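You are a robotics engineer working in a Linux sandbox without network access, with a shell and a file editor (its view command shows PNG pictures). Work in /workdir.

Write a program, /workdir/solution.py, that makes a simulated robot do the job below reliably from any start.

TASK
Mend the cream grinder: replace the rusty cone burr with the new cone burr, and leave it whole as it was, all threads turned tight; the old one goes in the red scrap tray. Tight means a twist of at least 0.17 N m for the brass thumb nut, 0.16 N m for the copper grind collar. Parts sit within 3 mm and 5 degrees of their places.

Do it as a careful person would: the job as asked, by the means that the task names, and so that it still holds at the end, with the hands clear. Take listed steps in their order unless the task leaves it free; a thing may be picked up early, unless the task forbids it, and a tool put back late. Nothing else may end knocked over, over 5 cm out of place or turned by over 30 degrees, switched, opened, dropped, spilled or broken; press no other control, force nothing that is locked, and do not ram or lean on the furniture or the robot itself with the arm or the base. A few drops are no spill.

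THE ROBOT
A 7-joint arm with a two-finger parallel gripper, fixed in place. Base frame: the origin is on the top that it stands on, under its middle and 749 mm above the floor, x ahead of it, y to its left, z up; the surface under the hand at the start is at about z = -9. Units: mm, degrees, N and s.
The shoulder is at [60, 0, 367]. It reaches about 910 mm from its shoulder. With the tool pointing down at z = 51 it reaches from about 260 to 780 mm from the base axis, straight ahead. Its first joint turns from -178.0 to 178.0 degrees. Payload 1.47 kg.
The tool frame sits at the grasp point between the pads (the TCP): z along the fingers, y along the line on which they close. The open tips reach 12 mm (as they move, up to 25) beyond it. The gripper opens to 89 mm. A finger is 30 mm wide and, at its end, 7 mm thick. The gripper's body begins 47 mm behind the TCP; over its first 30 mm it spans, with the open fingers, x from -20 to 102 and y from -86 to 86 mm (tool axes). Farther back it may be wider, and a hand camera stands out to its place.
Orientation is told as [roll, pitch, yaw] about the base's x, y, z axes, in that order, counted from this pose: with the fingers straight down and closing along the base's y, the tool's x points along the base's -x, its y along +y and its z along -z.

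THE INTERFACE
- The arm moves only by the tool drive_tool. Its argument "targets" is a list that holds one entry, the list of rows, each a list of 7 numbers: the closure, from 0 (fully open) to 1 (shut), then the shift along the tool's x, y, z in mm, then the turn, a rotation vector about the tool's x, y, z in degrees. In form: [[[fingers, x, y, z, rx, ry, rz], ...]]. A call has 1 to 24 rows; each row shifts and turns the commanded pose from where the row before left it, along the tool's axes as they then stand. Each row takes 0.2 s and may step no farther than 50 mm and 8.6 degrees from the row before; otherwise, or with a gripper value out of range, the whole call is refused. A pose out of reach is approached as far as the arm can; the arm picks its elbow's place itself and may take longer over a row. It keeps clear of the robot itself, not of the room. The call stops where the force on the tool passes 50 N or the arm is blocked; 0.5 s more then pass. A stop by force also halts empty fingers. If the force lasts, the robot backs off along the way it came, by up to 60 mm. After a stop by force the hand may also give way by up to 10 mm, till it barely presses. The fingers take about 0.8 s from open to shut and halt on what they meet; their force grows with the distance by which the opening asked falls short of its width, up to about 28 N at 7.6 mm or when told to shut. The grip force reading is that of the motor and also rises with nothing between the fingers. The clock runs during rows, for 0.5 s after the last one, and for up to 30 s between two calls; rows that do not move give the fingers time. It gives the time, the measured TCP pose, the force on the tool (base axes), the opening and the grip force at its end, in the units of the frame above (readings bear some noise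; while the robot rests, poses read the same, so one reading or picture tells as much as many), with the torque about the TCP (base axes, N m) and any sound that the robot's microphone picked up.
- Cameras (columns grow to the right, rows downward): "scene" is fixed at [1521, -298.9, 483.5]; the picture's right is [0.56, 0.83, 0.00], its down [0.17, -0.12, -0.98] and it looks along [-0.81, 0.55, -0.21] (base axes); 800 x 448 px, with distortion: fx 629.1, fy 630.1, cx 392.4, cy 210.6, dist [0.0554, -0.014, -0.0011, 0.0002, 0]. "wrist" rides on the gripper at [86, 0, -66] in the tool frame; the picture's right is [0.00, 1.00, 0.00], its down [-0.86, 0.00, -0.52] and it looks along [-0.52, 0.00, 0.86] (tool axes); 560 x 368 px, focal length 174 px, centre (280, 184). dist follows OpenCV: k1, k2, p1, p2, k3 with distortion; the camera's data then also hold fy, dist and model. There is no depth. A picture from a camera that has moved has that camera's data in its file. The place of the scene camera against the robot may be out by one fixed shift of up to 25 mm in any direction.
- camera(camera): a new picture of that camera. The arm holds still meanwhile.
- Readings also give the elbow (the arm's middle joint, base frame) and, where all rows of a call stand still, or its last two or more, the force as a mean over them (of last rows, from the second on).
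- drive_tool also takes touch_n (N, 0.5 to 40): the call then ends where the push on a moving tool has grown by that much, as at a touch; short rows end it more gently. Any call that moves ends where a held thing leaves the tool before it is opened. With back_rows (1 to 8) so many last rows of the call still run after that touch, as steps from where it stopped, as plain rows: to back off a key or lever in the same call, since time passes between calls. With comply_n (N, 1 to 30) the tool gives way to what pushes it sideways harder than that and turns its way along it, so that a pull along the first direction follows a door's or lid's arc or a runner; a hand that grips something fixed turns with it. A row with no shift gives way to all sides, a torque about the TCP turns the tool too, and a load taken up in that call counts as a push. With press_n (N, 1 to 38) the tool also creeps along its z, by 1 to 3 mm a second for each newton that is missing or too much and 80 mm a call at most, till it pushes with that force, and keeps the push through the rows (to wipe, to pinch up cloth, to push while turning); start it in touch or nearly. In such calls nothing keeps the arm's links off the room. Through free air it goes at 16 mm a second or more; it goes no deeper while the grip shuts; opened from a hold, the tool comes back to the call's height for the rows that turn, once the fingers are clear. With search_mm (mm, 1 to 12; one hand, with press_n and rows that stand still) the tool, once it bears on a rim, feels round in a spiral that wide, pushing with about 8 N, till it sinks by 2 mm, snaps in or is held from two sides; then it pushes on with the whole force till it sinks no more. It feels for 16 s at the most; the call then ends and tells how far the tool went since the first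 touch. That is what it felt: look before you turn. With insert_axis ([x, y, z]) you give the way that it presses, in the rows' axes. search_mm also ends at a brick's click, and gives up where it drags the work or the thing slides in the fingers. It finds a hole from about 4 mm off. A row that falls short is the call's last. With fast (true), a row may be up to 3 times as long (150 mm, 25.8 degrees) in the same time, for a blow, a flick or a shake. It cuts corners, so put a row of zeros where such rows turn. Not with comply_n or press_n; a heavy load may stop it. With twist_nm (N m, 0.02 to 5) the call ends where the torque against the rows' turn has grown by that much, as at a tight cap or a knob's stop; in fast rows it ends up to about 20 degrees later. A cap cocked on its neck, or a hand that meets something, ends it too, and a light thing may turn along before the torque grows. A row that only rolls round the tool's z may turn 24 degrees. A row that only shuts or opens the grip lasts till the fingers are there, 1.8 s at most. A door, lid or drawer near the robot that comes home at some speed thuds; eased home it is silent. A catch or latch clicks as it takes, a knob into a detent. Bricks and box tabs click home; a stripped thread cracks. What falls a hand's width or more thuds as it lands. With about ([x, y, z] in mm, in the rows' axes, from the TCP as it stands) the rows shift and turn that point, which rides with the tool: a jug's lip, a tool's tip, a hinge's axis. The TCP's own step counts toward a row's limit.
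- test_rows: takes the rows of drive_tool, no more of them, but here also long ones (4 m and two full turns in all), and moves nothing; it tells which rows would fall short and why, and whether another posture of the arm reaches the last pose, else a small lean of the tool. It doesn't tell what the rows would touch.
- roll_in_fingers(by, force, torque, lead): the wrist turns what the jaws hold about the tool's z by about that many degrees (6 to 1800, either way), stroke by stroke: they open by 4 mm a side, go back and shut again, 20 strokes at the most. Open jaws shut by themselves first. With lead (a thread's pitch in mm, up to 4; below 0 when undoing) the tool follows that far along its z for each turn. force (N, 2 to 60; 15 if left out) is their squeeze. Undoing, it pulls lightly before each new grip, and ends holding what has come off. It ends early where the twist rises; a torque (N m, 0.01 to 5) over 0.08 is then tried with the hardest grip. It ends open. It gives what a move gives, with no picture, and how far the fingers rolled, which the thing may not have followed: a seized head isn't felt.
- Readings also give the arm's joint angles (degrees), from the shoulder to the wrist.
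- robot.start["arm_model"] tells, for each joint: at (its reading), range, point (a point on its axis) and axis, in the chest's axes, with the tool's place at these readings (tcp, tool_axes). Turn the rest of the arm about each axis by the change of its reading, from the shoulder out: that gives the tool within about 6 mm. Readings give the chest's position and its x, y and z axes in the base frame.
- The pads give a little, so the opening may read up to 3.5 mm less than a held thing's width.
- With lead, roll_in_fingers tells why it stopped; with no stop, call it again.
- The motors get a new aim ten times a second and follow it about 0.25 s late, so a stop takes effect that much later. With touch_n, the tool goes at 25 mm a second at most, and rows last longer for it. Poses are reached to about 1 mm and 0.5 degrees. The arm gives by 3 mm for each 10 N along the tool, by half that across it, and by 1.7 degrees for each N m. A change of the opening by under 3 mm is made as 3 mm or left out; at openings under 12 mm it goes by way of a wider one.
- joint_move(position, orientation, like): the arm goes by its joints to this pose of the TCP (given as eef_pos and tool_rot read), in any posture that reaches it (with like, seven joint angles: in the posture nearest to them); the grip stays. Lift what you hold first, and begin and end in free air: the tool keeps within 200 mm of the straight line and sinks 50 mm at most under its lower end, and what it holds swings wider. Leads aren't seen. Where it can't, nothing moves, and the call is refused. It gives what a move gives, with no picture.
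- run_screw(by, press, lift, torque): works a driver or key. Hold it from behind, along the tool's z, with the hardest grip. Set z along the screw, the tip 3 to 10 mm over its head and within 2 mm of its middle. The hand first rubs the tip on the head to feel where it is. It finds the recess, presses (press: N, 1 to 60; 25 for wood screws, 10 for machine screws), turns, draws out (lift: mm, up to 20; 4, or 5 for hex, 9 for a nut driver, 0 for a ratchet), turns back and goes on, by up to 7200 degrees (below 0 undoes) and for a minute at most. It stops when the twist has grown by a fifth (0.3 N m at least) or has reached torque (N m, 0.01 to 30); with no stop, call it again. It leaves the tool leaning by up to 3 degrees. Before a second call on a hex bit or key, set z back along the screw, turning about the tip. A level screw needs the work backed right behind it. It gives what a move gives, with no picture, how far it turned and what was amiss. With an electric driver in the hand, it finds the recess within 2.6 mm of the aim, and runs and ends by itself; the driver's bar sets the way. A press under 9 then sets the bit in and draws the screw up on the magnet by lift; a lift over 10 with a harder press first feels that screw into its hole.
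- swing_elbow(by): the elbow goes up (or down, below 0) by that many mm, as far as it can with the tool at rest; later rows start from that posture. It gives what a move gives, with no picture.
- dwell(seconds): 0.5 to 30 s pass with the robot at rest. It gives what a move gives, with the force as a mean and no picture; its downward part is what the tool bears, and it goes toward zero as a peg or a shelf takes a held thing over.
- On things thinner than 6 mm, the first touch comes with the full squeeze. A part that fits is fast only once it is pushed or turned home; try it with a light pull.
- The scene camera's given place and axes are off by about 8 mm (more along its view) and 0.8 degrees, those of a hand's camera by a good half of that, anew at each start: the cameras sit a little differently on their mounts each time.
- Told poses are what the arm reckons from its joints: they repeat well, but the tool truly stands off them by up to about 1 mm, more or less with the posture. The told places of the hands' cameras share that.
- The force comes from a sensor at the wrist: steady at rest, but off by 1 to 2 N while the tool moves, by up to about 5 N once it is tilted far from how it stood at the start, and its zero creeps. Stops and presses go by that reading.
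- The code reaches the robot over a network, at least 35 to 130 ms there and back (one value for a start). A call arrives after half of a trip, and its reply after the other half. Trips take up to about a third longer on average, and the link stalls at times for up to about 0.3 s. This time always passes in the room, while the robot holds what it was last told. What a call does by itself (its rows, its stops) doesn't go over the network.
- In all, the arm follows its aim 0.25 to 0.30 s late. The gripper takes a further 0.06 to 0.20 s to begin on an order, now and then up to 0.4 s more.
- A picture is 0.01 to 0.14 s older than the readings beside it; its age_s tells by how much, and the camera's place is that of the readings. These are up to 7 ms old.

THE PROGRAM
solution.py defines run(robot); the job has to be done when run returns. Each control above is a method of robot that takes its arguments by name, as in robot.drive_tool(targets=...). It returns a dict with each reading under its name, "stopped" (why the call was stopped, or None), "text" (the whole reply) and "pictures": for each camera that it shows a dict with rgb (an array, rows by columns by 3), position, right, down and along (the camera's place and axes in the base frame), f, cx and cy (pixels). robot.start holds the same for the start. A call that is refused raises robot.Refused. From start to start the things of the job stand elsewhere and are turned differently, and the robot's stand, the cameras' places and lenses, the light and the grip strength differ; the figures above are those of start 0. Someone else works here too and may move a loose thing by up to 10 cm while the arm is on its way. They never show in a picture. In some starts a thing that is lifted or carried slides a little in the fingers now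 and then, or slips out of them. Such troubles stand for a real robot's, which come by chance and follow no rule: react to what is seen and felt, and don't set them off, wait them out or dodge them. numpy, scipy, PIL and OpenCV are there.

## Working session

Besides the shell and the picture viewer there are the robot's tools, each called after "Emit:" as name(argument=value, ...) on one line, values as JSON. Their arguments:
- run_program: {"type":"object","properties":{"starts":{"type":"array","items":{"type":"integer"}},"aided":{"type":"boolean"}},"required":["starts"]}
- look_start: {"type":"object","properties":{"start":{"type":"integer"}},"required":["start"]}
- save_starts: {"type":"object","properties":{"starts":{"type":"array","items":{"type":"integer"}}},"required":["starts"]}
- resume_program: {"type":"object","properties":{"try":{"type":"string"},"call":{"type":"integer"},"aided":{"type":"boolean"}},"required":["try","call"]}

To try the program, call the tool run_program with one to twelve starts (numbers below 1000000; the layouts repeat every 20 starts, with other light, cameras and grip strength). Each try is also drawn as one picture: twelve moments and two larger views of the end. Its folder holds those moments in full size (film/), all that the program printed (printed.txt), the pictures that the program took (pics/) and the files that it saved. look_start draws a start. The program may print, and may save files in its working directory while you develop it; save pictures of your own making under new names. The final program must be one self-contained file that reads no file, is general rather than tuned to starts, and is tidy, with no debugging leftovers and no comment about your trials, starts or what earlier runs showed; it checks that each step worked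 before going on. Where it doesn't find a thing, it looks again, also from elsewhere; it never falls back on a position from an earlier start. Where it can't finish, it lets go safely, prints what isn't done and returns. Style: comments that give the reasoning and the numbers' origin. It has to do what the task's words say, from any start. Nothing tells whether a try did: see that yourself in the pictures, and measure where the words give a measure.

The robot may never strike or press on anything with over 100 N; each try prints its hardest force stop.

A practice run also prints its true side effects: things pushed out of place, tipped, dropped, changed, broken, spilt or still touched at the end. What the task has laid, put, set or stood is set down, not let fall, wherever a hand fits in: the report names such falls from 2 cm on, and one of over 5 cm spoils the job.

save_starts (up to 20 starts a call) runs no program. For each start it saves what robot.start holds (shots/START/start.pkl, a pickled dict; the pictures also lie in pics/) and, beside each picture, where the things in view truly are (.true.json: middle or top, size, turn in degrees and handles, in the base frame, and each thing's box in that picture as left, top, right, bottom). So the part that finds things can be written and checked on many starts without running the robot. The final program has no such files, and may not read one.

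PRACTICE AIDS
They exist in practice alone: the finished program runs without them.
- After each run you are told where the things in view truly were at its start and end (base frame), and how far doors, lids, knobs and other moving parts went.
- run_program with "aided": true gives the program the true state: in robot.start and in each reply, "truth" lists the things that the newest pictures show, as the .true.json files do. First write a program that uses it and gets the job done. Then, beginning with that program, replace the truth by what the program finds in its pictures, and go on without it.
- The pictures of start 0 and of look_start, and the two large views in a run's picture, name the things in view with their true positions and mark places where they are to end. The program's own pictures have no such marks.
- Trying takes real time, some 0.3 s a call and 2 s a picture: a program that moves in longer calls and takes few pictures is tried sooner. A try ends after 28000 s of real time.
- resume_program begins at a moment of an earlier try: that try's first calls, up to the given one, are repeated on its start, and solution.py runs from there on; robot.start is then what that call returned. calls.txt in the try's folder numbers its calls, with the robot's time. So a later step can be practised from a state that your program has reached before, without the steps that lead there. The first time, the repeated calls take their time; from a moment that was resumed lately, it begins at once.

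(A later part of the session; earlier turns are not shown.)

Emit:
run_program(starts=[0,1,2,3,4,5,7,9,12,14,16,18], aided=true)

```text
start 0: the program ran to its end; ended at 2328 s after 741 calls; force stops 0; side effects: burr bellows on the floor; burr lid on the floor; picture: runs/047_start0/film.png
truly, at the start (base frame, mm): cream grinder middle [425.0, 297.0, 82.0], turned 13.0 degrees; new cone burr middle [512.0, 445.0, 3.0], turned -77.0 degrees; dosing hopper middle [421.0, 316.0, 182.0], turned 13.0 degrees; bellows middle [421.0, 316.0, 217.0], turned 13.0 degrees; bellows lid middle [421.0, 316.0, 246.0], turned 13.0 degrees; copper grind collar middle [421.0, 316.0, 151.0], turned 13.0 degrees; red scrap tray top [133.0, 395.0, -5.0], turned 29.0 degrees; red scrap tray middle [133.0, 395.0, 4.0], turned 29.0 degrees; blue napkin middle [-30.0, 613.0, 8.0], its own corners [[-95.0, 509.0, -8.0], [-1.0, 509.0, -8.0], [-33.0, 716.0, -8.0], [-98.0, 586.0, 16.0]], 25% lying open
truly, at the end (base frame, mm): cream grinder middle [425.0, 297.0, 82.0], turned 13.0 degrees; new cone burr middle [512.0, 445.0, 3.0], turned -77.0 degrees; ring burr middle [421.0, 316.0, 146.0], turned 13.0 degrees; dosing hopper middle [311.0, 160.0, 18.0], turned 112.0 degrees; bellows lid middle [905.0, -844.0, -720.0], turned -64.0 degrees; brass thumb nut middle [421.0, 316.0, 170.0], turned 13.0 degrees; copper grind collar middle [421.0, 316.0, 151.0], turned 13.0 degrees; rusty cone burr middle [421.0, 316.0, 148.0], turned 13.0 degrees; red scrap tray top [133.0, 395.0, -5.0], turned 29.0 degrees
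DROP hopper with its bellows and lid [328.8 179.7 232.5] 0.0 [('dosing hopper', [312.0, 159.0, 18.0], 52), ('bellows', [510.0, -75.0, 20.0], 90), ('bellows lid', [573.0, -163.0, -267.0], 100)]
Trying again: the hopper with its bellows and lid slipped out of the fingers.
Trying again: the hopper with its bellows and lid is nowhere to be seen.
Trying again: the hopper with its bellows and lid is nowhere to be seen.
Going on piece by piece: the hopper with its bellows and lid is nowhere to be seen.
Trying again: the bellows lid is nowhere to be seen.
Trying again: the bellows lid is nowhere to be seen.
Trying again: the bellows lid is nowhere to be seen.
Giving up: the bellows lid is nowhere to be seen.
Not done: find the bellows lid; find the bellows; find the dosing hopper; fit the dosing hopper; fit the bellows; fit the bellows lid; see that the rusty cone burr is still in the tray.

start 1: the program ran to its end; ended at 2394 s after 701 calls; force stops 0; side effects: none; picture: runs/047_start1/film.png
truly, at the start (base frame, mm): cream grinder middle [428.0, 367.0, 86.0], turned 14.0 degrees; new cone burr middle [686.0, 389.0, 7.0], turned -103.0 degrees; dosing hopper middle [423.0, 386.0, 186.0], turned 14.0 degrees; bellows middle [423.0, 386.0, 221.0], turned 14.0 degrees; bellows lid middle [423.0, 386.0, 250.0], turned 14.0 degrees; copper grind collar middle [423.0, 386.0, 155.0], turned 14.0 degrees; red scrap tray top [189.0, 397.0, -1.0], turned 32.0 degrees
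truly, at the end (base frame, mm): cream grinder middle [428.0, 367.0, 86.0], turned 14.0 degrees; new cone burr middle [686.0, 389.0, 7.0], turned -103.0 degrees; ring burr middle [423.0, 386.0, 150.0], turned 14.0 degrees; dosing hopper middle [367.0, 283.0, 20.0], turned 49.0 degrees; bellows middle [288.0, 257.0, 24.0], turned -97.0 degrees; bellows lid middle [73.0, 149.0, 9.0], turned 37.0 degrees; brass thumb nut middle [423.0, 386.0, 173.0], turned 14.0 degrees; copper grind collar middle [423.0, 386.0, 155.0], turned 14.0 degrees; rusty cone burr middle [423.0, 386.0, 152.0], turned 14.0 degrees; red scrap tray top [189.0, 397.0, -1.0], turned 32.0 degrees; spare part card middle [604.0, 425.0, 7.0], turned -22.0 degrees
DROP hopper with its bellows and lid [377.6 307.4 224.5] 0.0 [('dosing hopper', [367.0, 283.0, 20.0], 12), ('bellows', [288.0, 257.0, 24.0], 90), ('bellows lid', [73.0, 149.0, 9.0], 0)]
Trying again: the hopper with its bellows and lid slipped out of the fingers.
Trying again: the hopper with its bellows and lid is nowhere to be seen.
Trying again: the hopper with its bellows and lid is nowhere to be seen.
Going on piece by piece: the hopper with its bellows and lid is nowhere to be seen.
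Trying again: the bellows lid is nowhere to be seen.
Trying again: the bellows lid is nowhere to be seen.
Trying again: the bellows lid is nowhere to be seen.
Giving up: the bellows lid is nowhere to be seen.
Not done: find the bellows lid; find the bellows; find the dosing hopper; take off the bellows lid; take off the bellows; take off the dosing hopper; take off the copper grind collar; take off the ring burr; take off the brass thumb nut; put the rusty cone burr in the scrap tray; fit the new cone burr; fit the brass thumb nut; fit the ring burr; fit the copper grind collar; fit the dosing hopper; fit the bellows; fit the bellows lid; see that the rusty cone burr is still in the tray.

start 2: the program ran to its end; ended at 714 s after 283 calls; force stops 0; side effects: none; picture: runs/047_start2/film.png
truly, at the start (base frame, mm): cream grinder middle [252.0, 375.0, 87.0], turned -37.0 degrees; new cone burr middle [372.0, 189.0, 23.0], turned 11.0 degrees; dosing hopper middle [264.0, 390.0, 187.0], turned -37.0 degrees; bellows middle [264.0, 390.0, 222.0], turned -37.0 degrees; bellows lid middle [264.0, 390.0, 251.0], turned -37.0 degrees; copper grind collar middle [264.0, 390.0, 156.0], turned -37.0 degrees; red scrap tray top [189.0, 692.0, 0.0], turned -55.0 degrees; spare part card middle [363.0, 220.0, 8.0], turned -74.0 degrees
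truly, at the end (base frame, mm): cream grinder middle [252.0, 375.0, 87.0], turned -37.0 degrees; new cone burr middle [372.0, 189.0, 23.0], turned 11.0 degrees; dosing hopper middle [264.0, 391.0, 187.0], turned -174.0 degrees; bellows middle [264.0, 391.0, 222.0], turned 125.0 degrees; bellows lid middle [265.0, 391.0, 251.0], turned -76.0 degrees; copper grind collar middle [264.0, 390.0, 156.0], turned -37.0 degrees; red scrap tray top [189.0, 692.0, 0.0], turned -55.0 degrees; spare part card middle [363.0, 220.0, 8.0], turned -74.0 degrees
THUD [244.  435.1 232.7]
Trying again: the hopper with its bellows and lid has come apart.
Trying again: the hopper with its bellows and lid is nowhere to be seen.
Trying again: the hopper with its bellows and lid is nowhere to be seen.
Going on piece by piece: the hopper with its bellows and lid is nowhere to be seen.
The grinder is mended.

start 3: the program ran to its end; ended at 138 s after 78 calls; force stops 0; side effects: none; picture: runs/047_start3/film.png
truly, at the start (base frame, mm): cream grinder middle [392.0, 446.0, 84.0], turned 22.0 degrees; new cone burr middle [562.0, 369.0, 20.0], turned 63.0 degrees; dosing hopper middle [385.0, 464.0, 184.0], turned 22.0 degrees; bellows middle [385.0, 464.0, 220.0], turned 22.0 degrees; bellows lid middle [385.0, 464.0, 248.0], turned 22.0 degrees; copper grind collar middle [385.0, 464.0, 154.0], turned 22.0 degrees; red scrap tray top [158.0, 438.0, -3.0], turned 13.0 degrees
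truly, at the end (base frame, mm): cream grinder middle [392.0, 446.0, 84.0], turned 22.0 degrees; new cone burr middle [562.0, 369.0, 20.0], turned 63.0 degrees; dosing hopper middle [385.0, 464.0, 184.0], turned 26.0 degrees; bellows middle [385.0, 464.0, 220.0], turned 26.0 degrees; bellows lid middle [385.0, 464.0, 248.0], turned 26.0 degrees; copper grind collar middle [385.0, 464.0, 154.0], turned 22.0 degrees; red scrap tray top [158.0, 438.0, -3.0], turned 13.0 degrees; red t-shirt middle [344.0, 668.0, 15.0], its own corners (two of the hem, then the upper outer ends) [[369.0, 618.0, -4.0], [338.0, 672.0, -5.0], [404.0, 703.0, -6.0], [230.0, 620.0, -5.0]], the middle of its top edge [307.0, 712.0, -5.0], 22% lying open
DROP hopper with its bellows and lid [281.4 258.  212.4] 0.0 [('dosing hopper', [275.0, 284.0, 16.0], 0), ('bellows', [274.0, 283.0, 51.0], 0), ('bellows lid', [274.0, 283.0, 80.0], 0)]
Trying again: the hopper with its bellows and lid slipped out of the fingers.
The grinder is mended.

start 4: the program ran to its end; ended at 769 s after 258 calls; force stops 0; side effects: none; picture: runs/047_start4/film.png
truly, at the start (base frame, mm): cream grinder middle [483.0, 195.0, 85.0], turned -38.0 degrees; new cone burr middle [710.0, 272.0, 21.0], turned -136.0 degrees; dosing hopper middle [495.0, 210.0, 184.0], turned -38.0 degrees; bellows middle [495.0, 210.0, 220.0], turned -38.0 degrees; bellows lid middle [495.0, 210.0, 248.0], turned -38.0 degrees; copper grind collar middle [495.0, 210.0, 154.0], turned -38.0 degrees; red scrap tray top [271.0, 275.0, -2.0], turned -10.0 degrees
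truly, at the end (base frame, mm): cream grinder middle [483.0, 195.0, 85.0], turned -38.0 degrees; new cone burr middle [710.0, 272.0, 21.0], turned -136.0 degrees; ring burr middle [495.0, 210.0, 149.0], turned -38.0 degrees; dosing hopper middle [565.0, 149.0, 20.0], turned 31.0 degrees; bellows middle [585.0, -92.0, 22.0], turned -17.0 degrees; bellows lid middle [592.0, -64.0, 22.0], turned -16.0 degrees; brass thumb nut middle [495.0, 210.0, 172.0], turned -38.0 degrees; copper grind collar middle [495.0, 210.0, 154.0], turned -38.0 degrees; rusty cone burr middle [495.0, 210.0, 151.0], turned -38.0 degrees; red scrap tray top [271.0, 275.0, -2.0], turned -10.0 degrees
DROP hopper with its bellows and lid [501.5 108.1 195.6] 0.0 [('dosing hopper', [564.0, 149.0, 21.0], 70), ('bellows', [585.0, -92.0, 22.0], 90), ('bellows lid', [592.0, -64.0, 22.0], 90)]
Trying again: the hopper with its bellows and lid slipped out of the fingers.
Trying again: the hopper with its bellows and lid is nowhere to be seen.
Trying again: the hopper with its bellows and lid is nowhere to be seen.
Going on piece by piece: the hopper with its bellows and lid is nowhere to be seen.
Trying again: the dosing hopper cannot be reached.
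Trying again: the dosing hopper cannot be reached.
Trying again: the dosing hopper cannot be reached.
Giving up: the dosing hopper cannot be reached.
Not done: fit the dosing hopper; fit the bellows; fit the bellows lid; see that the rusty cone burr is still in the tray.

start 5: the program ran to its end; ended at 504 s after 262 calls; force stops 0; side effects: none; picture: runs/047_start5/film.png
truly, at the start (base frame, mm): cream grinder middle [382.0, 213.0, 85.0], turned -103.0 degrees; new cone burr middle [249.0, 64.0, 21.0], turned 178.0 degrees; dosing hopper middle [400.0, 209.0, 185.0], turned -103.0 degrees; bellows middle [400.0, 209.0, 220.0], turned -103.0 degrees; bellows lid middle [400.0, 209.0, 249.0], turned -103.0 degrees; copper grind collar middle [400.0, 209.0, 154.0], turned -103.0 degrees; red scrap tray top [650.0, 99.0, -2.0], turned 154.0 degrees; grinder leaflet middle [184.0, -215.0, 127.0], turned -174.0 degrees
truly, at the end (base frame, mm): cream grinder middle [382.0, 213.0, 85.0], turned -103.0 degrees; new cone burr middle [249.0, 64.0, 21.0], turned 178.0 degrees; dosing hopper middle [401.0, 208.0, 185.0], turned -104.0 degrees; bellows middle [401.0, 208.0, 220.0], turned -105.0 degrees; bellows lid middle [401.0, 209.0, 249.0], turned 47.0 degrees; copper grind collar middle [400.0, 209.0, 154.0], turned -103.0 degrees; red scrap tray top [650.0, 99.0, -2.0], turned 154.0 degrees
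DROP hopper with its bellows and lid [447.2  69.7 108.8] 17.6 [('dosing hopper', [443.0, 85.0, 16.0], 0), ('bellows', [443.0, 85.0, 52.0], 0), ('bellows lid', [442.0, 85.0, 80.0], 0)]
Trying again: the hopper with its bellows and lid slipped out of the fingers.
Trying again: the hopper with its bellows and lid does not sit right.
Trying again: the hopper with its bellows and lid cannot be reached.
Going on piece by piece: the hopper with its bellows and lid cannot be reached.
The grinder is mended.

start 7: the program ran to its end; ended at 646 s after 253 calls; force stops 0; side effects: none; picture: runs/047_start7/film.png
truly, at the start (base frame, mm): cream grinder middle [561.0, 200.0, 89.0], turned -42.0 degrees; new cone burr middle [802.0, 180.0, 25.0], turned -147.0 degrees; dosing hopper middle [574.0, 214.0, 189.0], turned -42.0 degrees; bellows middle [574.0, 214.0, 224.0], turned -42.0 degrees; bellows lid middle [574.0, 214.0, 253.0], turned -42.0 degrees; copper grind collar middle [574.0, 214.0, 158.0], turned -42.0 degrees; red scrap tray top [340.0, 355.0, 2.0], turned 1.0 degrees
truly, at the end (base frame, mm): cream grinder middle [561.0, 200.0, 89.0], turned -42.0 degrees; new cone burr middle [802.0, 180.0, 25.0], turned -147.0 degrees; ring burr middle [574.0, 214.0, 153.0], turned -42.0 degrees; dosing hopper middle [656.0, 43.0, 20.0], turned -42.0 degrees; bellows middle [625.0, 102.0, 26.0], turned 170.0 degrees; bellows lid middle [659.0, 145.0, 14.0], turned 45.0 degrees; brass thumb nut middle [574.0, 214.0, 176.0], turned -42.0 degrees; copper grind collar middle [574.0, 214.0, 158.0], turned -42.0 degrees; rusty cone burr middle [574.0, 214.0, 155.0], turned -42.0 degrees; red scrap tray top [340.0, 355.0, 2.0], turned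 1.0 degrees; spare part card middle [767.0, 219.0, 10.0], turned -12.0 degrees
truly, parts that move: brown cake box right front ear turns from 90 (shut) to 0 (open) degrees: -0 at the start, -0 to -0 on the way, -0 at the end
THUD [617.1  68.4 165.5]
Trying again: the hopper with its bellows and lid has come apart.
Trying again: the hopper with its bellows and lid slipped out of the fingers.
Trying again: the hopper with its bellows and lid is nowhere to be seen.
Going on piece by piece: the hopper with its bellows and lid is nowhere to be seen.
Trying again: the fingers missed the dosing hopper.
Trying again: the fingers missed the bellows.
Trying again: the fingers missed the dosing hopper.
Giving up: the fingers missed the bellows.
Not done: fit the dosing hopper; fit the bellows; fit the bellows lid; see that the rusty cone burr is still in the tray.

start 9: the program ran to its end; ended at 143 s after 73 calls; force stops 0; side effects: none; picture: runs/047_start9/film.png
truly, at the start (base frame, mm): cream grinder middle [513.0, 208.0, 86.0], turned -25.0 degrees; new cone burr middle [736.0, 237.0, 22.0], turned 73.0 degrees; dosing hopper middle [521.0, 225.0, 186.0], turned -25.0 degrees; bellows middle [521.0, 225.0, 221.0], turned -25.0 degrees; bellows lid middle [521.0, 225.0, 250.0], turned -25.0 degrees; copper grind collar middle [521.0, 225.0, 155.0], turned -25.0 degrees; red scrap tray top [328.0, 311.0, -1.0], turned -2.0 degrees; red scrap tray middle [328.0, 311.0, 8.0], turned -2.0 degrees
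truly, at the end (base frame, mm): cream grinder middle [513.0, 208.0, 86.0], turned -25.0 degrees; new cone burr middle [736.0, 237.0, 22.0], turned 73.0 degrees; dosing hopper middle [520.0, 225.0, 186.0], turned -19.0 degrees; bellows middle [521.0, 225.0, 221.0], turned -19.0 degrees; bellows lid middle [520.0, 225.0, 250.0], turned -19.0 degrees; copper grind collar middle [521.0, 225.0, 155.0], turned -25.0 degrees; red scrap tray top [328.0, 311.0, -1.0], turned -2.0 degrees; red scrap tray middle [328.0, 311.0, 8.0], turned -2.0 degrees
truly, parts that move: brown cake box front wall turns from 90 (shut) to 0 (open) degrees: -0 at the start, -0 to -0 on the way, -0 at the end; brown cake box wall top turns from 90 (shut) to 0 (open) degrees: -0 at the start, -0 to -0 on the way, -0 at the end; brown cake box inner wall turns from 90 (shut) to 0 (open) degrees: 0 at the start, 0 to 0 on the way, 0 at the end
DROP hopper with its bellows and lid [555.4  81.8 202.1] 0.0 [('dosing hopper', [539.0, 81.0, 18.0], 0), ('bellows', [539.0, 81.0, 53.0], 0), ('bellows lid', [538.0, 81.0, 82.0], 0)]
Trying again: the hopper with its bellows and lid slipped out of the fingers.
The grinder is mended.

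start 12: the program ran to its end; ended at 172 s after 90 calls; force stops 0; side effects: none; picture: runs/047_start12/film.png
truly, at the start (base frame, mm): cream grinder middle [430.0, 261.0, 88.0], turned -10.0 degrees; new cone burr middle [611.0, 287.0, 9.0], turned -76.0 degrees; dosing hopper middle [433.0, 279.0, 188.0], turned -10.0 degrees; bellows middle [433.0, 279.0, 223.0], turned -10.0 degrees; bellows lid middle [433.0, 279.0, 252.0], turned -10.0 degrees; copper grind collar middle [433.0, 279.0, 157.0], turned -10.0 degrees; red scrap tray top [247.0, 402.0, 1.0], turned -1.0 degrees; red scrap tray middle [247.0, 402.0, 10.0], turned -1.0 degrees
truly, at the end (base frame, mm): cream grinder middle [430.0, 261.0, 88.0], turned -10.0 degrees; new cone burr middle [611.0, 287.0, 9.0], turned -76.0 degrees; dosing hopper middle [433.0, 280.0, 188.0], turned -6.0 degrees; bellows middle [433.0, 280.0, 223.0], turned -6.0 degrees; bellows lid middle [433.0, 280.0, 252.0], turned -6.0 degrees; copper grind collar middle [433.0, 279.0, 157.0], turned -10.0 degrees; red scrap tray top [247.0, 402.0, 1.0], turned -1.0 degrees
truly, parts that move: brown cake box right side turns from 90 (shut) to 0 (open) degrees: 0 at the start, 0 to 0 on the way, 0 at the end; brown cake box right front ear turns from 90 (shut) to 0 (open) degrees: -0 at the start, -0 to -0 on the way, -0 at the end
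DROP hopper with its bellows and lid [531.5 194.  181.9] 0.0 [('dosing hopper', [530.0, 213.0, 20.0], 0), ('bellows', [530.0, 213.0, 55.0], 0), ('bellows lid', [530.0, 213.0, 84.0], 0)]
Trying again: the hopper with its bellows and lid slipped out of the fingers.
The grinder is mended.

start 14: the program ran to its end; ended at 190 s after 116 calls; force stops 0; side effects: none; picture: runs/047_start14/film.png
truly, at the start (base frame, mm): cream grinder middle [481.0, 149.0, 83.0], turned -103.0 degrees; new cone burr middle [400.0, -175.0, 4.0], turned -4.0 degrees; dosing hopper middle [500.0, 144.0, 182.0], turned -103.0 degrees; bellows middle [500.0, 144.0, 218.0], turned -103.0 degrees; bellows lid middle [500.0, 144.0, 246.0], turned -103.0 degrees; copper grind collar middle [500.0, 144.0, 152.0], turned -103.0 degrees; red scrap tray top [709.0, 229.0, -4.0], turned -124.0 degrees
truly, at the end (base frame, mm): cream grinder middle [481.0, 149.0, 83.0], turned -103.0 degrees; new cone burr middle [400.0, -175.0, 4.0], turned -4.0 degrees; dosing hopper middle [501.0, 145.0, 182.0], turned -102.0 degrees; bellows middle [501.0, 145.0, 218.0], turned -104.0 degrees; bellows lid middle [416.0, 68.0, 8.0], turned -122.0 degrees; brass thumb nut middle [500.0, 144.0, 170.0], turned -103.0 degrees; copper grind collar middle [500.0, 144.0, 152.0], turned -103.0 degrees
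DROP hopper with its bellows and lid [282.4 186.3  92.7] 56.9 [('dosing hopper', [271.0, 194.0, 15.0], 4), ('bellows', [273.0, 197.0, 51.0], 4), ('bellows lid', [274.0, 198.0, 79.0], 4)]
Trying again: the hopper with its bellows and lid slipped out of the fingers.
Trying again: the hopper with its bellows and lid does not sit right.
The grinder is mended.

start 16: the program ran to its end; ended at 151 s after 88 calls; force stops 0; side effects: none; picture: runs/047_start16/film.png
truly, at the start (base frame, mm): cream grinder middle [213.0, 432.0, 87.0], turned -97.0 degrees; new cone burr middle [307.0, 267.0, 23.0], turned 39.0 degrees; dosing hopper middle [232.0, 430.0, 186.0], turned -97.0 degrees; bellows middle [232.0, 430.0, 222.0], turned -97.0 degrees; bellows lid middle [232.0, 430.0, 250.0], turned -97.0 degrees; copper grind collar middle [232.0, 430.0, 156.0], turned -97.0 degrees; red scrap tray top [179.0, 718.0, 0.0], turned -89.0 degrees; grinder leaflet middle [538.0, 157.0, 128.0], turned -69.0 degrees; spare part card middle [289.0, 249.0, 8.0], turned -72.0 degrees
truly, at the end (base frame, mm): cream grinder middle [213.0, 432.0, 87.0], turned -97.0 degrees; new cone burr middle [307.0, 267.0, 23.0], turned 39.0 degrees; dosing hopper middle [232.0, 430.0, 186.0], turned -89.0 degrees; bellows middle [232.0, 430.0, 222.0], turned -89.0 degrees; bellows lid middle [232.0, 430.0, 250.0], turned -89.0 degrees; copper grind collar middle [232.0, 430.0, 156.0], turned -97.0 degrees; red scrap tray top [179.0, 718.0, 0.0], turned -89.0 degrees; spare part card middle [289.0, 249.0, 8.0], turned -72.0 degrees
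truly, parts that move: brown cake box lid turns from 90 (shut) to 0 (open) degrees: 0 at the start, 0 to 0 on the way, 0 at the end; brown cake box right lid wing turns from 90 (shut) to 0 (open) degrees: 0 at the start, 0 to 0 on the way, 0 at the end; brown cake box lid flap turns from 90 (shut) to 0 (open) degrees: 0 at the start, 0 to 0 on the way, 0 at the end
THUD [-13.2 431.  112.5]
Trying again: the hopper with its bellows and lid has come apart.
The grinder is mended.

start 18: the program ran to its end; ended at 2414 s after 750 calls; force stops 0; side effects: none; picture: runs/047_start18/film.png
truly, at the start (base frame, mm): cream grinder middle [433.0, -281.0, 87.0], turned -44.0 degrees; new cone burr middle [685.0, -333.0, 23.0], turned -142.0 degrees; dosing hopper middle [446.0, -267.0, 187.0], turned -44.0 degrees; bellows middle [446.0, -267.0, 222.0], turned -44.0 degrees; bellows lid middle [446.0, -267.0, 251.0], turned -44.0 degrees; copper grind collar middle [446.0, -267.0, 156.0], turned -44.0 degrees; red scrap tray top [433.0, 20.0, 0.0], turned -26.0 degrees
truly, at the end (base frame, mm): cream grinder middle [433.0, -281.0, 87.0], turned -44.0 degrees; new cone burr middle [685.0, -333.0, 23.0], turned -142.0 degrees; ring burr middle [446.0, -267.0, 151.0], turned -44.0 degrees; dosing hopper middle [252.0, -229.0, 25.0], turned -31.0 degrees; bellows middle [233.0, -260.0, 25.0], turned -31.0 degrees; bellows lid middle [196.0, -313.0, 11.0], turned 2.0 degrees; brass thumb nut middle [446.0, -267.0, 175.0], turned -44.0 degrees; copper grind collar middle [446.0, -267.0, 156.0], turned -44.0 degrees; rusty cone burr middle [446.0, -267.0, 153.0], turned -44.0 degrees; red scrap tray top [433.0, 20.0, 0.0], turned -26.0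 degrees
THUD [ 275.6 -443.9  200. ]
Trying again: the hopper with its bellows and lid has come apart.
Trying again: the hopper with its bellows and lid is nowhere to be seen.
Trying again: the hopper with its bellows and lid is nowhere to be seen.
Going on piece by piece: the hopper with its bellows and lid is nowhere to be seen.
Trying again: the bellows is nowhere to be seen.
Trying again: the bellows is nowhere to be seen.
Trying again: the bellows is nowhere to be seen.
Giving up: the bellows is nowhere to be seen.
Not done: find the bellows; find the dosing hopper; take off the bellows lid; take off the bellows; take off the dosing hopper; take off the copper grind collar; take off the ring burr; take off the brass thumb nut; put the rusty cone burr in the scrap tray; fit the new cone burr; fit the brass thumb nut; fit the ring burr; fit the copper grind collar; fit the dosing hopper; fit the bellows; fit the bellows lid; see that the rusty cone burr is still in the tray.
```

```bash
cd /workdir; n=$(grep -n '!!' runs/047_start14/log.txt | head -1 | cut -d: -f1); sed -n "$((n-4)),\$p" runs/047_start14/log.txt | cut -c1-210
```

```text
   #32 t55 7r d[-3.9 112.3 43.7] rz-0 | [271.1 158.8 92.6] H(126.2 l40.3,29.5) F [0.2 -0.9 0.0] T-0.04 o58.0  true[259.0, 175.0, 83.0] tilt0  
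   #33 t56 2r d[9.8 25.9 11.7] rz0 | [282.7 186.4 92.6] H(126.1 l40.3,29.5) F [-0.3 -1.3 1.2] T-0.04 o65.2  true[269.0, 192.0, 15.0] tilt2  
   #34 t58 4r d[0.0 0.0 0.0] rz0 | [282.4 186.3 92.7] H(126.2 l40.2,29.6) F [-0.0 -1.0 1.4] T-0.04 o56.9  true[271.0, 194.0, 15.0] tilt4  
   #35 pic 10 _drop_follow
  !!set_down Trouble('the hopper with its bellows and lid slipped out of the fingers')
>take_off pile
 >make_handy pile
  >find pile
   >right_elbow [296.0 179.9 176.8] H(155.0 l0.0,-0.0)
    #36 t61 9r d[130.7 110.1 -261.6] rz2 | [377.8 243.1 395.6] H(124.0 l-0.1,0.0) F [0.1 0.1 -0.3] T0.00 o55.6    
    #37 t63 1r d[0.0 0.0 0.0] rz0 | [378.8 242.6 395.0] H(154.8 l0.1,-0.0) F [0.1 -0.1 0.1] T0.01 o55.6    
   #39 t65 7r d[48.1 -91.7 218.2] rz-0 | [295.2 179.2 176.7] H(154.7 l0.0,-0.0) F [-0.1 0.1 0.3] T0.00 o88.3  heard: thud   
   #40 pic 11 find
   #42 t69 16r d[1.6 -20.7 -0.0] rz115 | [270.1 176.6 176.4] H(40.1 l-0.1,-0.2) F [-0.2 0.0 0.1] T0.00 o88.3    
   #43 pic 12 find
   #45 t73 16r d[1.6 -21.0 -0.1] rz115 | [278.5 201.0 176.2] H(-74.8 l0.1,0.1) F [0.0 -0.1 -0.3] T0.01 o88.3    
   #46 pic 13 find
   =resting_places pile -> ((0.50, P([272.2 192.1 -14.1] t1.7@140)), (0.17, P([267.1 204.1 -9.1] t1.8@-93)), (0.10, P([410.8 70.9 -9.5] t3.3@26)), (0.09, P([375.8 165.3 20.5] t55.7@-17)) ..24) 14s
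   >examine pile [271.0 193.1 36.4]
    #48 t88 3r d[-9.5 9.8 56.2] rz-2 | [266.6 207.3 120.9] H(-72.5 l0.0,-0.1) F [0.0 0.2 0.1] T0.00 o88.3    q[-7, -8, 57, 164, 19, 20, 104]
    #49 pic 14 examine
    >right_elbow [259.9 182.9 120.4] H(42.5 l0.0,-0.0)
     #50 t91 8r d[-29.3 -104.4 -274.4] rz-5 | [355.9 269.7 395.0] H(-67.7 l0.1,0.4) F [0.1 0.1 0.0] T0.00 o88.3    
     #51 t94 1r d[0.0 0.0 0.0] rz0 | [354.9 270.0 394.9] H(42.6 l-0.0,-0.1) F [0.0 0.3 -0.3] T0.00 o88.3    
    #53 t96 8r d[-129.0 -0.1 274.5] rz0 | [259.5 182.8 120.3] H(42.5 l-0.0,-0.1) F [-0.3 0.1 0.0] T0.01 o88.3    
    #54 pic 15 examine
    #56 t100 16r d[1.3 21.1 -0.0] rz-115 | [285.3 187.4 120.5] H(157.5 l0.2,0.1) F [0.0 0.4 -0.3] T0.00 o88.3    
    #57 pic 16 examine
    =resting_places pile -> ((0.42, P([269.9 192.8 -8.1] t0.5@54)), (0.17, P([268.9 202.6 -10.1] t3.9@-20)), (0.03, P([247.7 185.9 -8.7] t2.4@89)), (-0.01, P([247.3 199.9 -6.7] t1.5@84))) 
>fit pile
 >make_handy pile
  >find pile
 >make_handy pile
  >find pile
 >take_loose pile
  >right_elbow [280.6 176.1 125.9] H(122.6 l42.1,26.9)
   #58 t104 8r d[-50.7 94.6 -274.6] rz9 | [373.2 249.9 395.6] H(148.4 l0.1,-0.2) F [0.1 0.0 -0.4] T0.00 o88.3    
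   #59 t106 1r d[0.0 0.0 0.0] rz0 | [372.7 249.7 395.1] H(122.7 l42.1,26.8) F [0.4 -0.5 1.0] T0.00 o88.3    
  #61 t108 8r d[-214.1 -117.2 163.5] rz0 | [279.7 175.6 125.4] H(122.7 l42.1,26.9) F [0.0 -0.9 1.5] T-0.06 o81.6    
  #62 pic 17 take_loose
  =fit_upright -> (P([271.1 192.1 -8.2] t0.0@0), 0.57) 
  >grip pile P([271.1 192.1 -8.1] t0.0@0)
   #63 t113 20r d[-75.0 0.9 61.3] rz0 touch_n=6 | [280.6 176.4 29.2] H(122.7 l42.1,26.9) F [0.0 -0.5 1.1] T-0.02 o81.6    
   #64 t114 4r d[-4.8 0.4 2.1] rz0 touch_n=5 | [281.0 175.2 24.6] H(122.7 l42.1,26.9) F [0.1 -0.6 0.9] T-0.03 o81.6    
    #65 t116 4r d[0.0 0.0 0.0] rz0 | [281.1 175.1 24.7] H(122.7 l42.1,26.9) F [0.2 -0.8 1.3] T-0.04 o58.0    
   =shut_on P([-12.5 0.0 36.0] t130.0@0) None 27.50
 #66 t117 3r d[19.2 0.0 -16.1] rz0 | [280.8 174.8 49.2] H(122.7 l42.1,26.9) F [0.0 -0.8 -0.2] T-0.04 o58.0  true[270.0, 193.0, 39.0] tilt0  
 >insert pile
  >offer pile
   #68 t121 15r d[46.8 51.8 -232.4] rz16 | [382.0 56.4 234.5] H(98.4 l49.5,7.2) F [0.0 -0.8 -0.1] T-0.01 o58.0  true[379.0, 77.0, 224.0] tilt0  q[-13, -2, -4, 143, 45, 72, -144]
   #69 pic 18 offer
   =sight_held P([-12.5 0.0 36.0] t130.0@0) 6.00 27.70
    =fit_upright -> (P([499.9 143.9 133.8] t0.0@0), 0.47) 
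   =sight_grinder True [500.1 144.0 -8.2] 256.92
   #70 t124 7r d[32.9 129.8 37.7] rz0 | [503.3 124.9 235.2] H(97.9 l49.4,7.0) F [-0.4 -0.7 -0.2] T-0.04 o58.0  true[500.0, 146.0, 225.0] tilt0  
  #71 t125 4r d[-11.5 0.0 9.6] rz0 touch_n=4.00 | [503.0 125.1 219.9] H(97.9 l49.4,7.0) F [0.0 -0.7 -0.2] T0.00 o58.0  true[500.0, 146.0, 210.0] tilt0  
  #72 t130 20r d[-23.9 -0.2 19.5] rz0 touch_n=3.00 | [503.7 124.2 192.6] H(97.9 l49.4,7.0) F [-0.4 -0.9 1.1] T-0.01 o58.0 row 20: touch true[501.0, 145.0, 182.0] tilt0  
  #73 pic 19 insert
  =sight_held P([-17.1 0.0 39.9] t130.0@0) -0.00 28.10
 #74 t132 4r d[0.0 0.0 0.0] rz0 | [503.7 124.2 192.5] H(97.9 l49.4,7.0) F [0.0 -0.8 1.2] T0.01 o82.0    
 #75 t134 7r d[82.9 -0.0 -69.5] rz0 | [502.7 124.5 300.7] H(97.9 l49.4,7.0) F [0.2 -0.9 0.7] T0.02 o82.0    
 #76 pic 20 fit
  =fit_upright -> (P([502.1 143.7 133.8] t0.0@0), 0.31) 
 =sight_grinder False [500.1 144.0 -8.2] 256.92
 =sits_right False
 >right_elbow [510.4 133.1 310.8] H(133.1 l0.0,-0.0)
  #77 t136 8r d[41.8 -60.1 -81.2] rz-1 | [444.1 113.3 395.5] H(98.7 l-0.2,-0.2) F [0.1 0.1 -0.2] T0.00 o82.0    
  #78 t138 1r d[0.0 0.0 0.0] rz0 | [444.1 113.4 394.7] H(133.2 l-0.0,-0.3) F [-0.1 0.0 0.0] T0.00 o82.0    
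 #80 t139 4r d[-31.1 62.0 84.1] rz0 | [510.6 133.1 310.9] H(133.2 l-0.1,0.1) F [0.1 0.0 0.2] T0.01 o88.8    
 #81 pic 21 fit
 #83 t143 16r d[1.4 -21.1 0.0] rz115 | [484.9 139.2 311.0] H(18.0 l0.2,0.2) F [0.0 -0.2 0.1] T0.01 o88.8    
 #84 pic 22 fit
 #86 t147 16r d[1.6 -21.2 0.1] rz115 | [501.7 159.5 310.8] H(-97.0 l0.1,-0.1) F [-0.1 0.1 0.1] T0.01 o88.8    
 #87 pic 23 fit
 =sits_right False
!!fit Trouble('the hopper with its bellows and lid does not sit right')
>fit pile
 >make_handy pile
  >find pile
   >follow_grinder
    #89 t149 2r d[0.2 -0.1 -35.9] rz-0 | [502.1 158.6 347.3] H(-96.9 l0.0,0.1) F [0.3 0.0 0.0] T0.01 o88.8    
    #90 pic 24 follow_grinder
    #92 t153 16r d[1.4 21.0 0.2] rz-115 | [485.8 139.3 347.2] H(18.4 l-0.1,-0.0) F [0.2 0.1 0.1] T0.00 o88.8    
    #93 pic 25 follow_grinder
    #95 t157 16r d[1.4 21.1 0.2] rz-115 | [510.2 132.7 346.8] H(133.0 l0.1,-0.1) F [-0.2 0.2 0.1] T0.01 o88.8    
    #96 pic 26 follow_grinder
    =fit_upright -> (P([500.8 143.9 133.8] t0.0@0), 0.19) 
    #98 t159 2r d[-0.4 0.6 0.0] rz0 | [511.3 133.4 346.9] H(133.0 l0.1,-0.1) F [-0.2 0.1 -0.1] T0.00 o88.8    
    #99 pic 27 follow_grinder
    #101 t163 16r d[1.3 -21.1 0.1] rz115 | [486.7 138.9 347.2] H(18.2 l-0.2,-0.1) F [0.0 -0.1 -0.2] T0.00 o88.8    
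    #102 pic 28 follow_grinder
    #104 t167 16r d[1.3 -21.1 0.2] rz115 | [501.9 159.2 346.3] H(-96.9 l0.0,0.2) F [-0.1 0.0 -0.2] T0.01 o88.8    
    #105 pic 29 follow_grinder
    =fit_upright -> (P([500.8 144.0 133.8] t0.0@0), 0.16) 
   !!follow_grinder Trouble('the grinder is not as it was left')
   >examine pile [500.1 144.0 176.7]
    #107 t169 6r d[30.2 64.8 23.8] rz-0 | [444.8 140.7 310.9] H(-96.8 l7.5,-22.9) F [0.0 0.4 -0.3] T-0.01 o88.8    
    #108 pic 30 examine
    #110 t174 17r d[18.6 -36.5 -42.1] rz-112 | [486.0 140.1 361.2] H(18.2 l0.1,0.0) F [0.0 0.1 0.2] T0.00 o88.8    
    #111 pic 31 examine
    #113 t178 16r d[-24.2 -26.7 45.3] rz-112 | [454.7 114.4 310.6] H(133.0 l7.4,-22.8) F [-0.1 0.0 -0.3] T0.01 o88.8    
    #114 pic 32 examine
    =resting_places pile -> ((0.34, P([501.4 145.7 160.1] t0.1@-88)), (0.28, P([490.7 132.4 161.2] t14.8@46)), (0.23, P([498.7 145.1 164.3] t0.7@-97)), (0.22, P([541.0 172.1 145.4] t35.1@-146)) ..25) 8s
>withdraw
 #116 t190 16r d[23.8 48.5 -74.7] rz112 | [499.7 143.8 395.3] H(18.1 l-0.0,0.1) F [-0.1 0.2 -0.1] T0.01 o88.8    
```

```bash
cd /workdir; n=$(grep -n '!!' runs/047_start18/log.txt | head -1 | cut -d: -f1); sed -n "$((n-1)),$((n+75))p" runs/047_start18/log.txt | grep -v 'pic\|rz-\?11[0-9]' | cut -c1-200; echo ======; grep -v '^ *#' runs/047_start7/log.txt | cut -c1-200 | sed -n '20,200p' | grep -v 'right_elbow\|>find\|>make_handy'
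```

```text
  #28 t52 13r d[-173.6 32.9 -146.1] rz10 | [275.6 -443.9 200.0] H(29.3 l24.3,-43.8) F [-1.8 0.0 -2.6] T-0.07 o57.9  true[294.0, -434.0, 189.0] tilt0  q[-81, 28, -2, 107, 48, 75, -139]
 !!park Trouble('the hopper with its bellows and lid has come apart')
>take_off pile
 >make_handy pile
  >park
   #30 t55 5r d[-53.8 0.0 45.2] rz0 | [276.3 -443.5 129.1] H(29.4 l24.4,-43.8) F [-1.4 0.0 -2.7] T-0.06 o57.9  true[294.0, -433.0, 118.0] tilt0  
   >set_down [249.5 -263.5 29.8] H(29.3 l24.4,-43.6)
    #33 t58 13r d[-13.2 -170.1 95.8] rz0 | [250.3 -263.1 57.9] H(29.4 l24.4,-43.9) F [-1.4 0.1 -2.4] T-0.08 o57.9  true[268.0, -253.0, 47.0] tilt0  q[-82, 29, 2, 141, 63, 52, -168]
    #34 t60 5r d[-17.9 -0.0 14.6] rz0 touch_n=4.00 | [249.9 -264.4 34.7] H(29.4 l24.4,-43.9) F [-1.2 0.0 -2.5] T-0.04 o57.9  true[268.0, -254.0, 24.0] tilt0  
    #35 t61 16r d[-19.1 -1.0 16.1] rz0 touch_n=3.00 | [249.9 -263.6 29.5] H(29.4 l24.4,-43.9) F [-1.9 0.1 -1.1] T-0.06 o57.9 row 5: touch true[268.0, -253.0, 19.0] tilt0  
    #36 t63 4r d[0.0 0.0 0.0] rz0 | [249.9 -263.6 29.5] H(29.4 l24.4,-43.9) F [-1.4 0.0 -1.2] T-0.05 o89.0    
    #37 t65 7r d[77.4 0.1 -64.9] rz0 | [249.3 -263.1 130.2] H(29.3 l24.4,-43.8) F [-1.3 -0.1 -1.3] T-0.03 o89.0    
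  >find pile
   >right_elbow [266.1 -455.5 181.7] H(50.9 l0.0,-0.0)
    #38 t68 8r d[67.7 82.6 -253.9] rz10 | [225.0 -365.4 395.8] H(17.7 l0.2,0.1) F [-0.1 -0.1 -0.2] T0.01 o89.0    
    #39 t69 1r d[0.0 0.0 0.0] rz0 | [225.0 -364.5 395.2] H(51.1 l-0.2,-0.2) F [-0.1 0.0 -0.1] T0.00 o89.0    
   #41 t72 7r d[-44.8 89.2 213.4] rz0 | [265.5 -455.3 181.4] H(50.9 l0.1,0.0) F [0.1 0.1 -0.3] T0.01 o89.0    
   =resting_places pile -> ((0.12, P([355.0 -360.3 3.6] t32.1@41)), (0.12, P([379.7 -341.9 -2.9] t4.8@83)), (0.11, P([363.9 -374.6 5.8] t34.2@38)), (0.10, P([347.7 -383.2 7.3] t56.6@55)) ..26) 10s
  !!find Trouble('the hopper with its bellows and lid is nowhere to be seen')
>take_off pile
 >make_handy pile
  >find pile
   #50 t91 2r d[-0.1 0.2 -0.1] rz-0 | [290.4 -444.1 181.5] H(-179.1 l0.1,0.1) F [-0.1 0.2 -0.3] T0.00 o89.0    
   =resting_places pile -> ((0.13, P([340.2 -377.9 9.1] t56.1@45)), (0.12, P([379.0 -341.6 -3.4] t4.8@71)), (0.11, P([354.4 -361.9 5.1] t32.2@42)), (0.10, P([267.6 -294.2 -1.7] t1.9@5)) ..26) 11s
  !!find Trouble('the hopper with its bellows and lid is nowhere to be seen')
>take_off pile
 >make_handy pile
  >find pile
   #59 t112 2r d[0.1 0.0 0.0] rz0 | [266.0 -455.6 181.8] H(51.0 l-0.2,0.1) F [-0.1 0.1 -0.3] T0.00 o89.0    
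   =resting_places pile -> ((0.13, P([338.8 -378.8 10.2] t58.0@45)), (0.12, P([354.3 -361.8 4.7] t32.7@42)), (0.11, P([337.2 -379.3 11.3] t59.1@44)), (0.11, P([364.7 -373.6 5.5] t33.6@37)) ..26) 11s
  !!find Trouble('the hopper with its bellows and lid is nowhere to be seen')
>piecemeal ((take off the {}, <lambda>, pile), (take off the {}, <lambda>, collar), (take off the {}, <lambda>, ring), (take off the {}, <lambda>, nut) ..11)
>uncover lid
 >find lid
  #68 t132 2r d[0.1 -0.1 -0.1] rz-0 | [290.9 -443.3 181.4] H(-179.2 l0.0,-0.0) F [-0.2 0.1 -0.1] T0.01 o89.0    
  =resting_places lid -> ((0.07, P([390.5 -326.4 39.6] t85.1@-135)), (0.07, P([375.7 -342.7 40.1] t91.6@53)), (0.07, P([388.3 -327.1 40.3] t90.2@-121)), (0.07, P([269.7 -293.0 69.6] t4.0@-54)) ..45) 2
  #77 t163 6r d[-163.1 146.1 -0.0] rz8 | [264.6 -674.7 181.3] H(43.2 l0.0,0.1) F [0.1 -0.1 0.0] T0.01 o89.0    
  #80 t168 22r d[28.1 -34.4 -0.1] rz135 | [276.0 -648.2 181.2] H(-92.2 l0.3,-0.1) F [-0.2 -0.2 -0.2] T0.00 o89.0    
  #83 t172 13r d[1.5 -19.8 -0.2] rz95 | [290.9 -665.3 181.2] H(173.2 l-0.1,0.1) F [-0.2 -0.1 -0.3] T0.01 o89.0    
  =resting_places lid -> ((0.07, P([137.2 -538.2 25.0] t91.1@25)), (0.06, P([171.8 -533.1 24.9] t90.5@-156)), (0.06, P([167.2 -525.1 25.0] t84.7@-172)), (0.06, P([126.8 -518.7 28.4] t95.7@23)) ..24) 6
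  #86 t182 13r d[-34.4 455.3 -0.3] rz-26 | [288.7 -219.1 181.3] H(-160.9 l-0.2,-0.1) F [-0.1 0.0 -0.3] T0.01 o89.0    
  >right_elbow [270.2 -237.9 181.7] H(68.9 l0.0,-0.0)
   #91 t188 7r d[104.4 15.2 -213.3] rz2 | [325.2 -299.3 395.6] H(-48.4 l-0.2,0.2) F [-0.3 0.0 -0.3] T0.01 o89.0    q[25, -34, -57, 119, -29, 82, 25]
   #92 t192 1r d[0.0 0.0 0.0] rz0 | [324.6 -299.9 394.7] H(68.8 l0.2,0.2) F [-0.1 0.2 -0.1] T0.01 o89.0    
  #94 t194 7r d[38.1 -73.0 213.3] rz-0 | [270.5 -238.3 181.8] H(68.8 l-0.1,-0.2) F [-0.3 0.1 -0.2] T0.01 o89.0    
  =resting_places lid -> ((0.71, P([267.4 -253.7 68.9] t0.4@74)), (0.50, P([267.4 -253.8 68.8] t8.9@61)), (0.28, P([268.1 -254.9 34.1] t7.2@120)), (0.22, P([272.0 -253.8 29.1] t143.2@169)) ..60) 36s
  >examine lid [267.4 -253.6 83.4]
   #97 t225 2r d[-30.5 1.7 14.4] rz5 | [260.7 -267.2 167.1] H(64.2 l0.0,-0.1) F [-0.2 0.2 -0.2] T0.01 o89.0    
======
 >park
  >set_down [660.1 46.6 31.3] H(86.2 l49.9,-3.3)
>fit pile
 >take_loose pile
  =fit_upright -> (P([662.1 65.9 -1.4] t0.0@0), 0.55) 
  >grip pile P([662.1 65.9 -1.4] t0.0@0)
   =shut_on P([-11.8 0.0 36.1] t129.9@-0) None 27.60
 >insert pile
  >offer pile
  !!offer Trouble('the hopper with its bellows and lid has come apart')
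>fit pile
  >park
   >set_down [660.1 45.7 30.8] H(86.2 l49.9,-3.3)
   =resting_places pile -> ((0.69, P([663.5 64.9 -1.9] t1.3@154)), (0.15, P([629.7 135.6 10.4] t56.1@136)), (0.14, P([634.2 138.5 14.7] t60.8@141)), (0.12, P([718.7 131.4 14.0] t63.2@79)) ..47) 24s
   >examine pile [662.4 65.4 48.6]
    =resting_places pile -> ((0.70, P([662.0 64.7 -1.9] t0.7@118)), (0.08, P([644.9 72.2 -1.5] t0.5@-93)), (0.08, P([664.2 48.8 -1.7] t1.3@-149)), (0.02, P([644.3 43.1 -2.5] t3.6@54))) 
 >take_loose pile
  =fit_upright -> (P([661.6 64.9 -1.9] t0.0@0), 0.55) 
  >grip pile P([661.6 64.9 -1.9] t0.0@0)
   =shut_on P([-12.9 -0.0 36.2] t130.1@0) None 27.70
 >insert pile
  >offer pile
  !!offer Trouble('the hopper with its bellows and lid slipped out of the fingers')
>fit pile
   =resting_places pile -> ((0.20, P([657.2 39.3 -2.0] t0.1@-16)), (0.14, P([661.3 45.1 -2.8] t3.9@101)), (0.14, P([653.7 44.3 -3.7] t2.6@166)), (0.12, P([644.2 106.3 -4.4] t3.3@-84)) ..37) 15s
  !!find Trouble('the hopper with its bellows and lid is nowhere to be seen')
>fit pile
   =resting_places pile -> ((0.20, P([656.5 39.3 -1.7] t0.7@-18)), (0.16, P([655.0 43.3 -3.5] t3.1@157)), (0.14, P([661.9 45.5 -2.9] t3.5@112)), (0.11, P([652.5 128.9 -2.7] t2.7@-51)) ..37) 16s
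  !!find Trouble('the hopper with its bellows and lid is nowhere to be seen')
>piecemeal ((fit the {}, <lambda>, pile), (see that the {} is still in the tray, <lambda>, rusty))
>uncover lid
  =resting_places lid -> ((0.64, P([656.6 138.8 25.4] t147.0@60)), (0.63, P([656.5 138.8 25.5] t147.2@59)), (0.63, P([656.6 138.8 25.4] t147.1@60)), (0.32, P([668.4 145.8 26.8] t143.8@-173)) ..60) 34s
  >examine lid [660.6 145.6 13.3]
   =resting_places lid -> ((0.70, P([656.0 138.2 25.4] t144.0@59)), (0.38, P([656.1 137.6 29.3] t145.9@35)), (0.36, P([658.2 137.0 27.5] t148.9@91)), (0.24, P([656.0 137.5 26.5] t142.6@126)) ..22) 4s
>uncover bellows
  =resting_places bellows -> ((0.45, P([657.5 43.0 41.8] t178.6@-152)), (0.43, P([620.2 80.8 25.7] t89.9@79)), (0.42, P([621.1 81.0 25.2] t90.1@81)), (0.40, P([620.6 79.7 27.0] t87.3@79)) ..60) 33s
  >examine bellows [657.0 42.7 20.8]
   =resting_places bellows -> ((0.34, P([656.9 42.6 42.8] t179.8@91)), (0.27, P([659.8 46.1 -0.5] t1.5@-75)), (0.23, P([656.2 19.5 28.0] t93.0@87)), (0.21, P([655.4 69.8 27.6] t89.9@-87)) ..16) 3s
>uncover hopper
  =resting_places hopper -> ((0.37, P([620.1 79.9 23.0] t88.4@80)), (0.35, P([645.7 143.2 13.7] t56.3@138)), (0.33, P([630.3 123.5 31.4] t92.3@-102)), (0.31, P([615.8 80.0 26.3] t90.6@74)) ..48) 65s
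  >examine hopper [623.9 102.0 23.6]
   =resting_places hopper -> ((0.34, P([628.3 127.5 25.8] t91.7@-100)), (0.29, P([616.5 68.9 19.6] t71.9@75)), (0.28, P([622.2 79.2 29.5] t92.5@83)), (0.28, P([626.4 131.8 18.2] t70.0@-94)) ..24) 8s
>fit hopper
  >shift hopper
   !!shut_on Trouble('the fingers missed the dosing hopper')
>fit hopper
   =resting_places hopper -> ((0.39, P([630.5 126.4 24.8] t89.7@-99)), (0.33, P([617.5 78.4 30.4] t91.7@75)), (0.31, P([623.8 78.3 25.9] t91.6@81)), (0.29, P([625.5 126.9 20.6] t70.5@-94)) ..53) 90s
   >examine hopper [627.1 104.2 24.9]
    =resting_places hopper -> ((0.38, P([625.6 80.0 29.5] t90.3@82)), (0.38, P([629.8 126.5 25.9] t89.9@-101)), (0.30, P([628.1 131.2 19.4] t70.7@-94)), (0.27, P([618.1 79.6 24.9] t85.9@72)) ..24) 9s
  >shift hopper
   !!shut_on Trouble('the fingers missed the bellows')
>fit hopper
   =resting_places hopper -> ((0.40, P([630.9 126.9 24.3] t90.9@-100)), (0.37, P([623.1 78.9 24.3] t90.8@81)), (0.36, P([620.6 69.4 27.7] t90.9@80)), (0.29, P([627.9 130.7 18.5] t68.0@-94)) ..52) 83s
   >examine hopper [627.0 104.8 23.9]
    =resting_places hopper -> ((0.42, P([630.0 126.1 25.7] t88.8@-100)), (0.37, P([624.1 79.7 28.6] t90.8@83)), (0.35, P([620.0 79.9 26.7] t89.9@77)), (0.30, P([618.8 72.4 16.6] t71.2@78)) ..24) 9s
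  >shift hopper
   !!shut_on Trouble('the fingers missed the dosing hopper')
>fit hopper
   =resting_places hopper -> ((0.40, P([631.6 127.7 25.0] t90.4@-99)), (0.35, P([624.9 79.7 25.5] t91.3@81)), (0.31, P([623.5 71.0 27.7] t94.0@84)), (0.31, P([625.6 128.3 21.1] t71.7@-93)) ..54) 93s
   >examine hopper [628.1 105.5 24.8]
    =resting_places hopper -> ((0.36, P([624.8 81.3 28.1] t90.9@81)), (0.35, P([630.8 127.2 26.2] t89.9@-101)), (0.30, P([629.8 132.0 19.9] t70.5@-95)), (0.25, P([617.6 79.7 28.9] t89.5@68)) ..24) 9s
  >shift hopper
   !!shut_on Trouble('the fingers missed the bellows')
>withdraw
```

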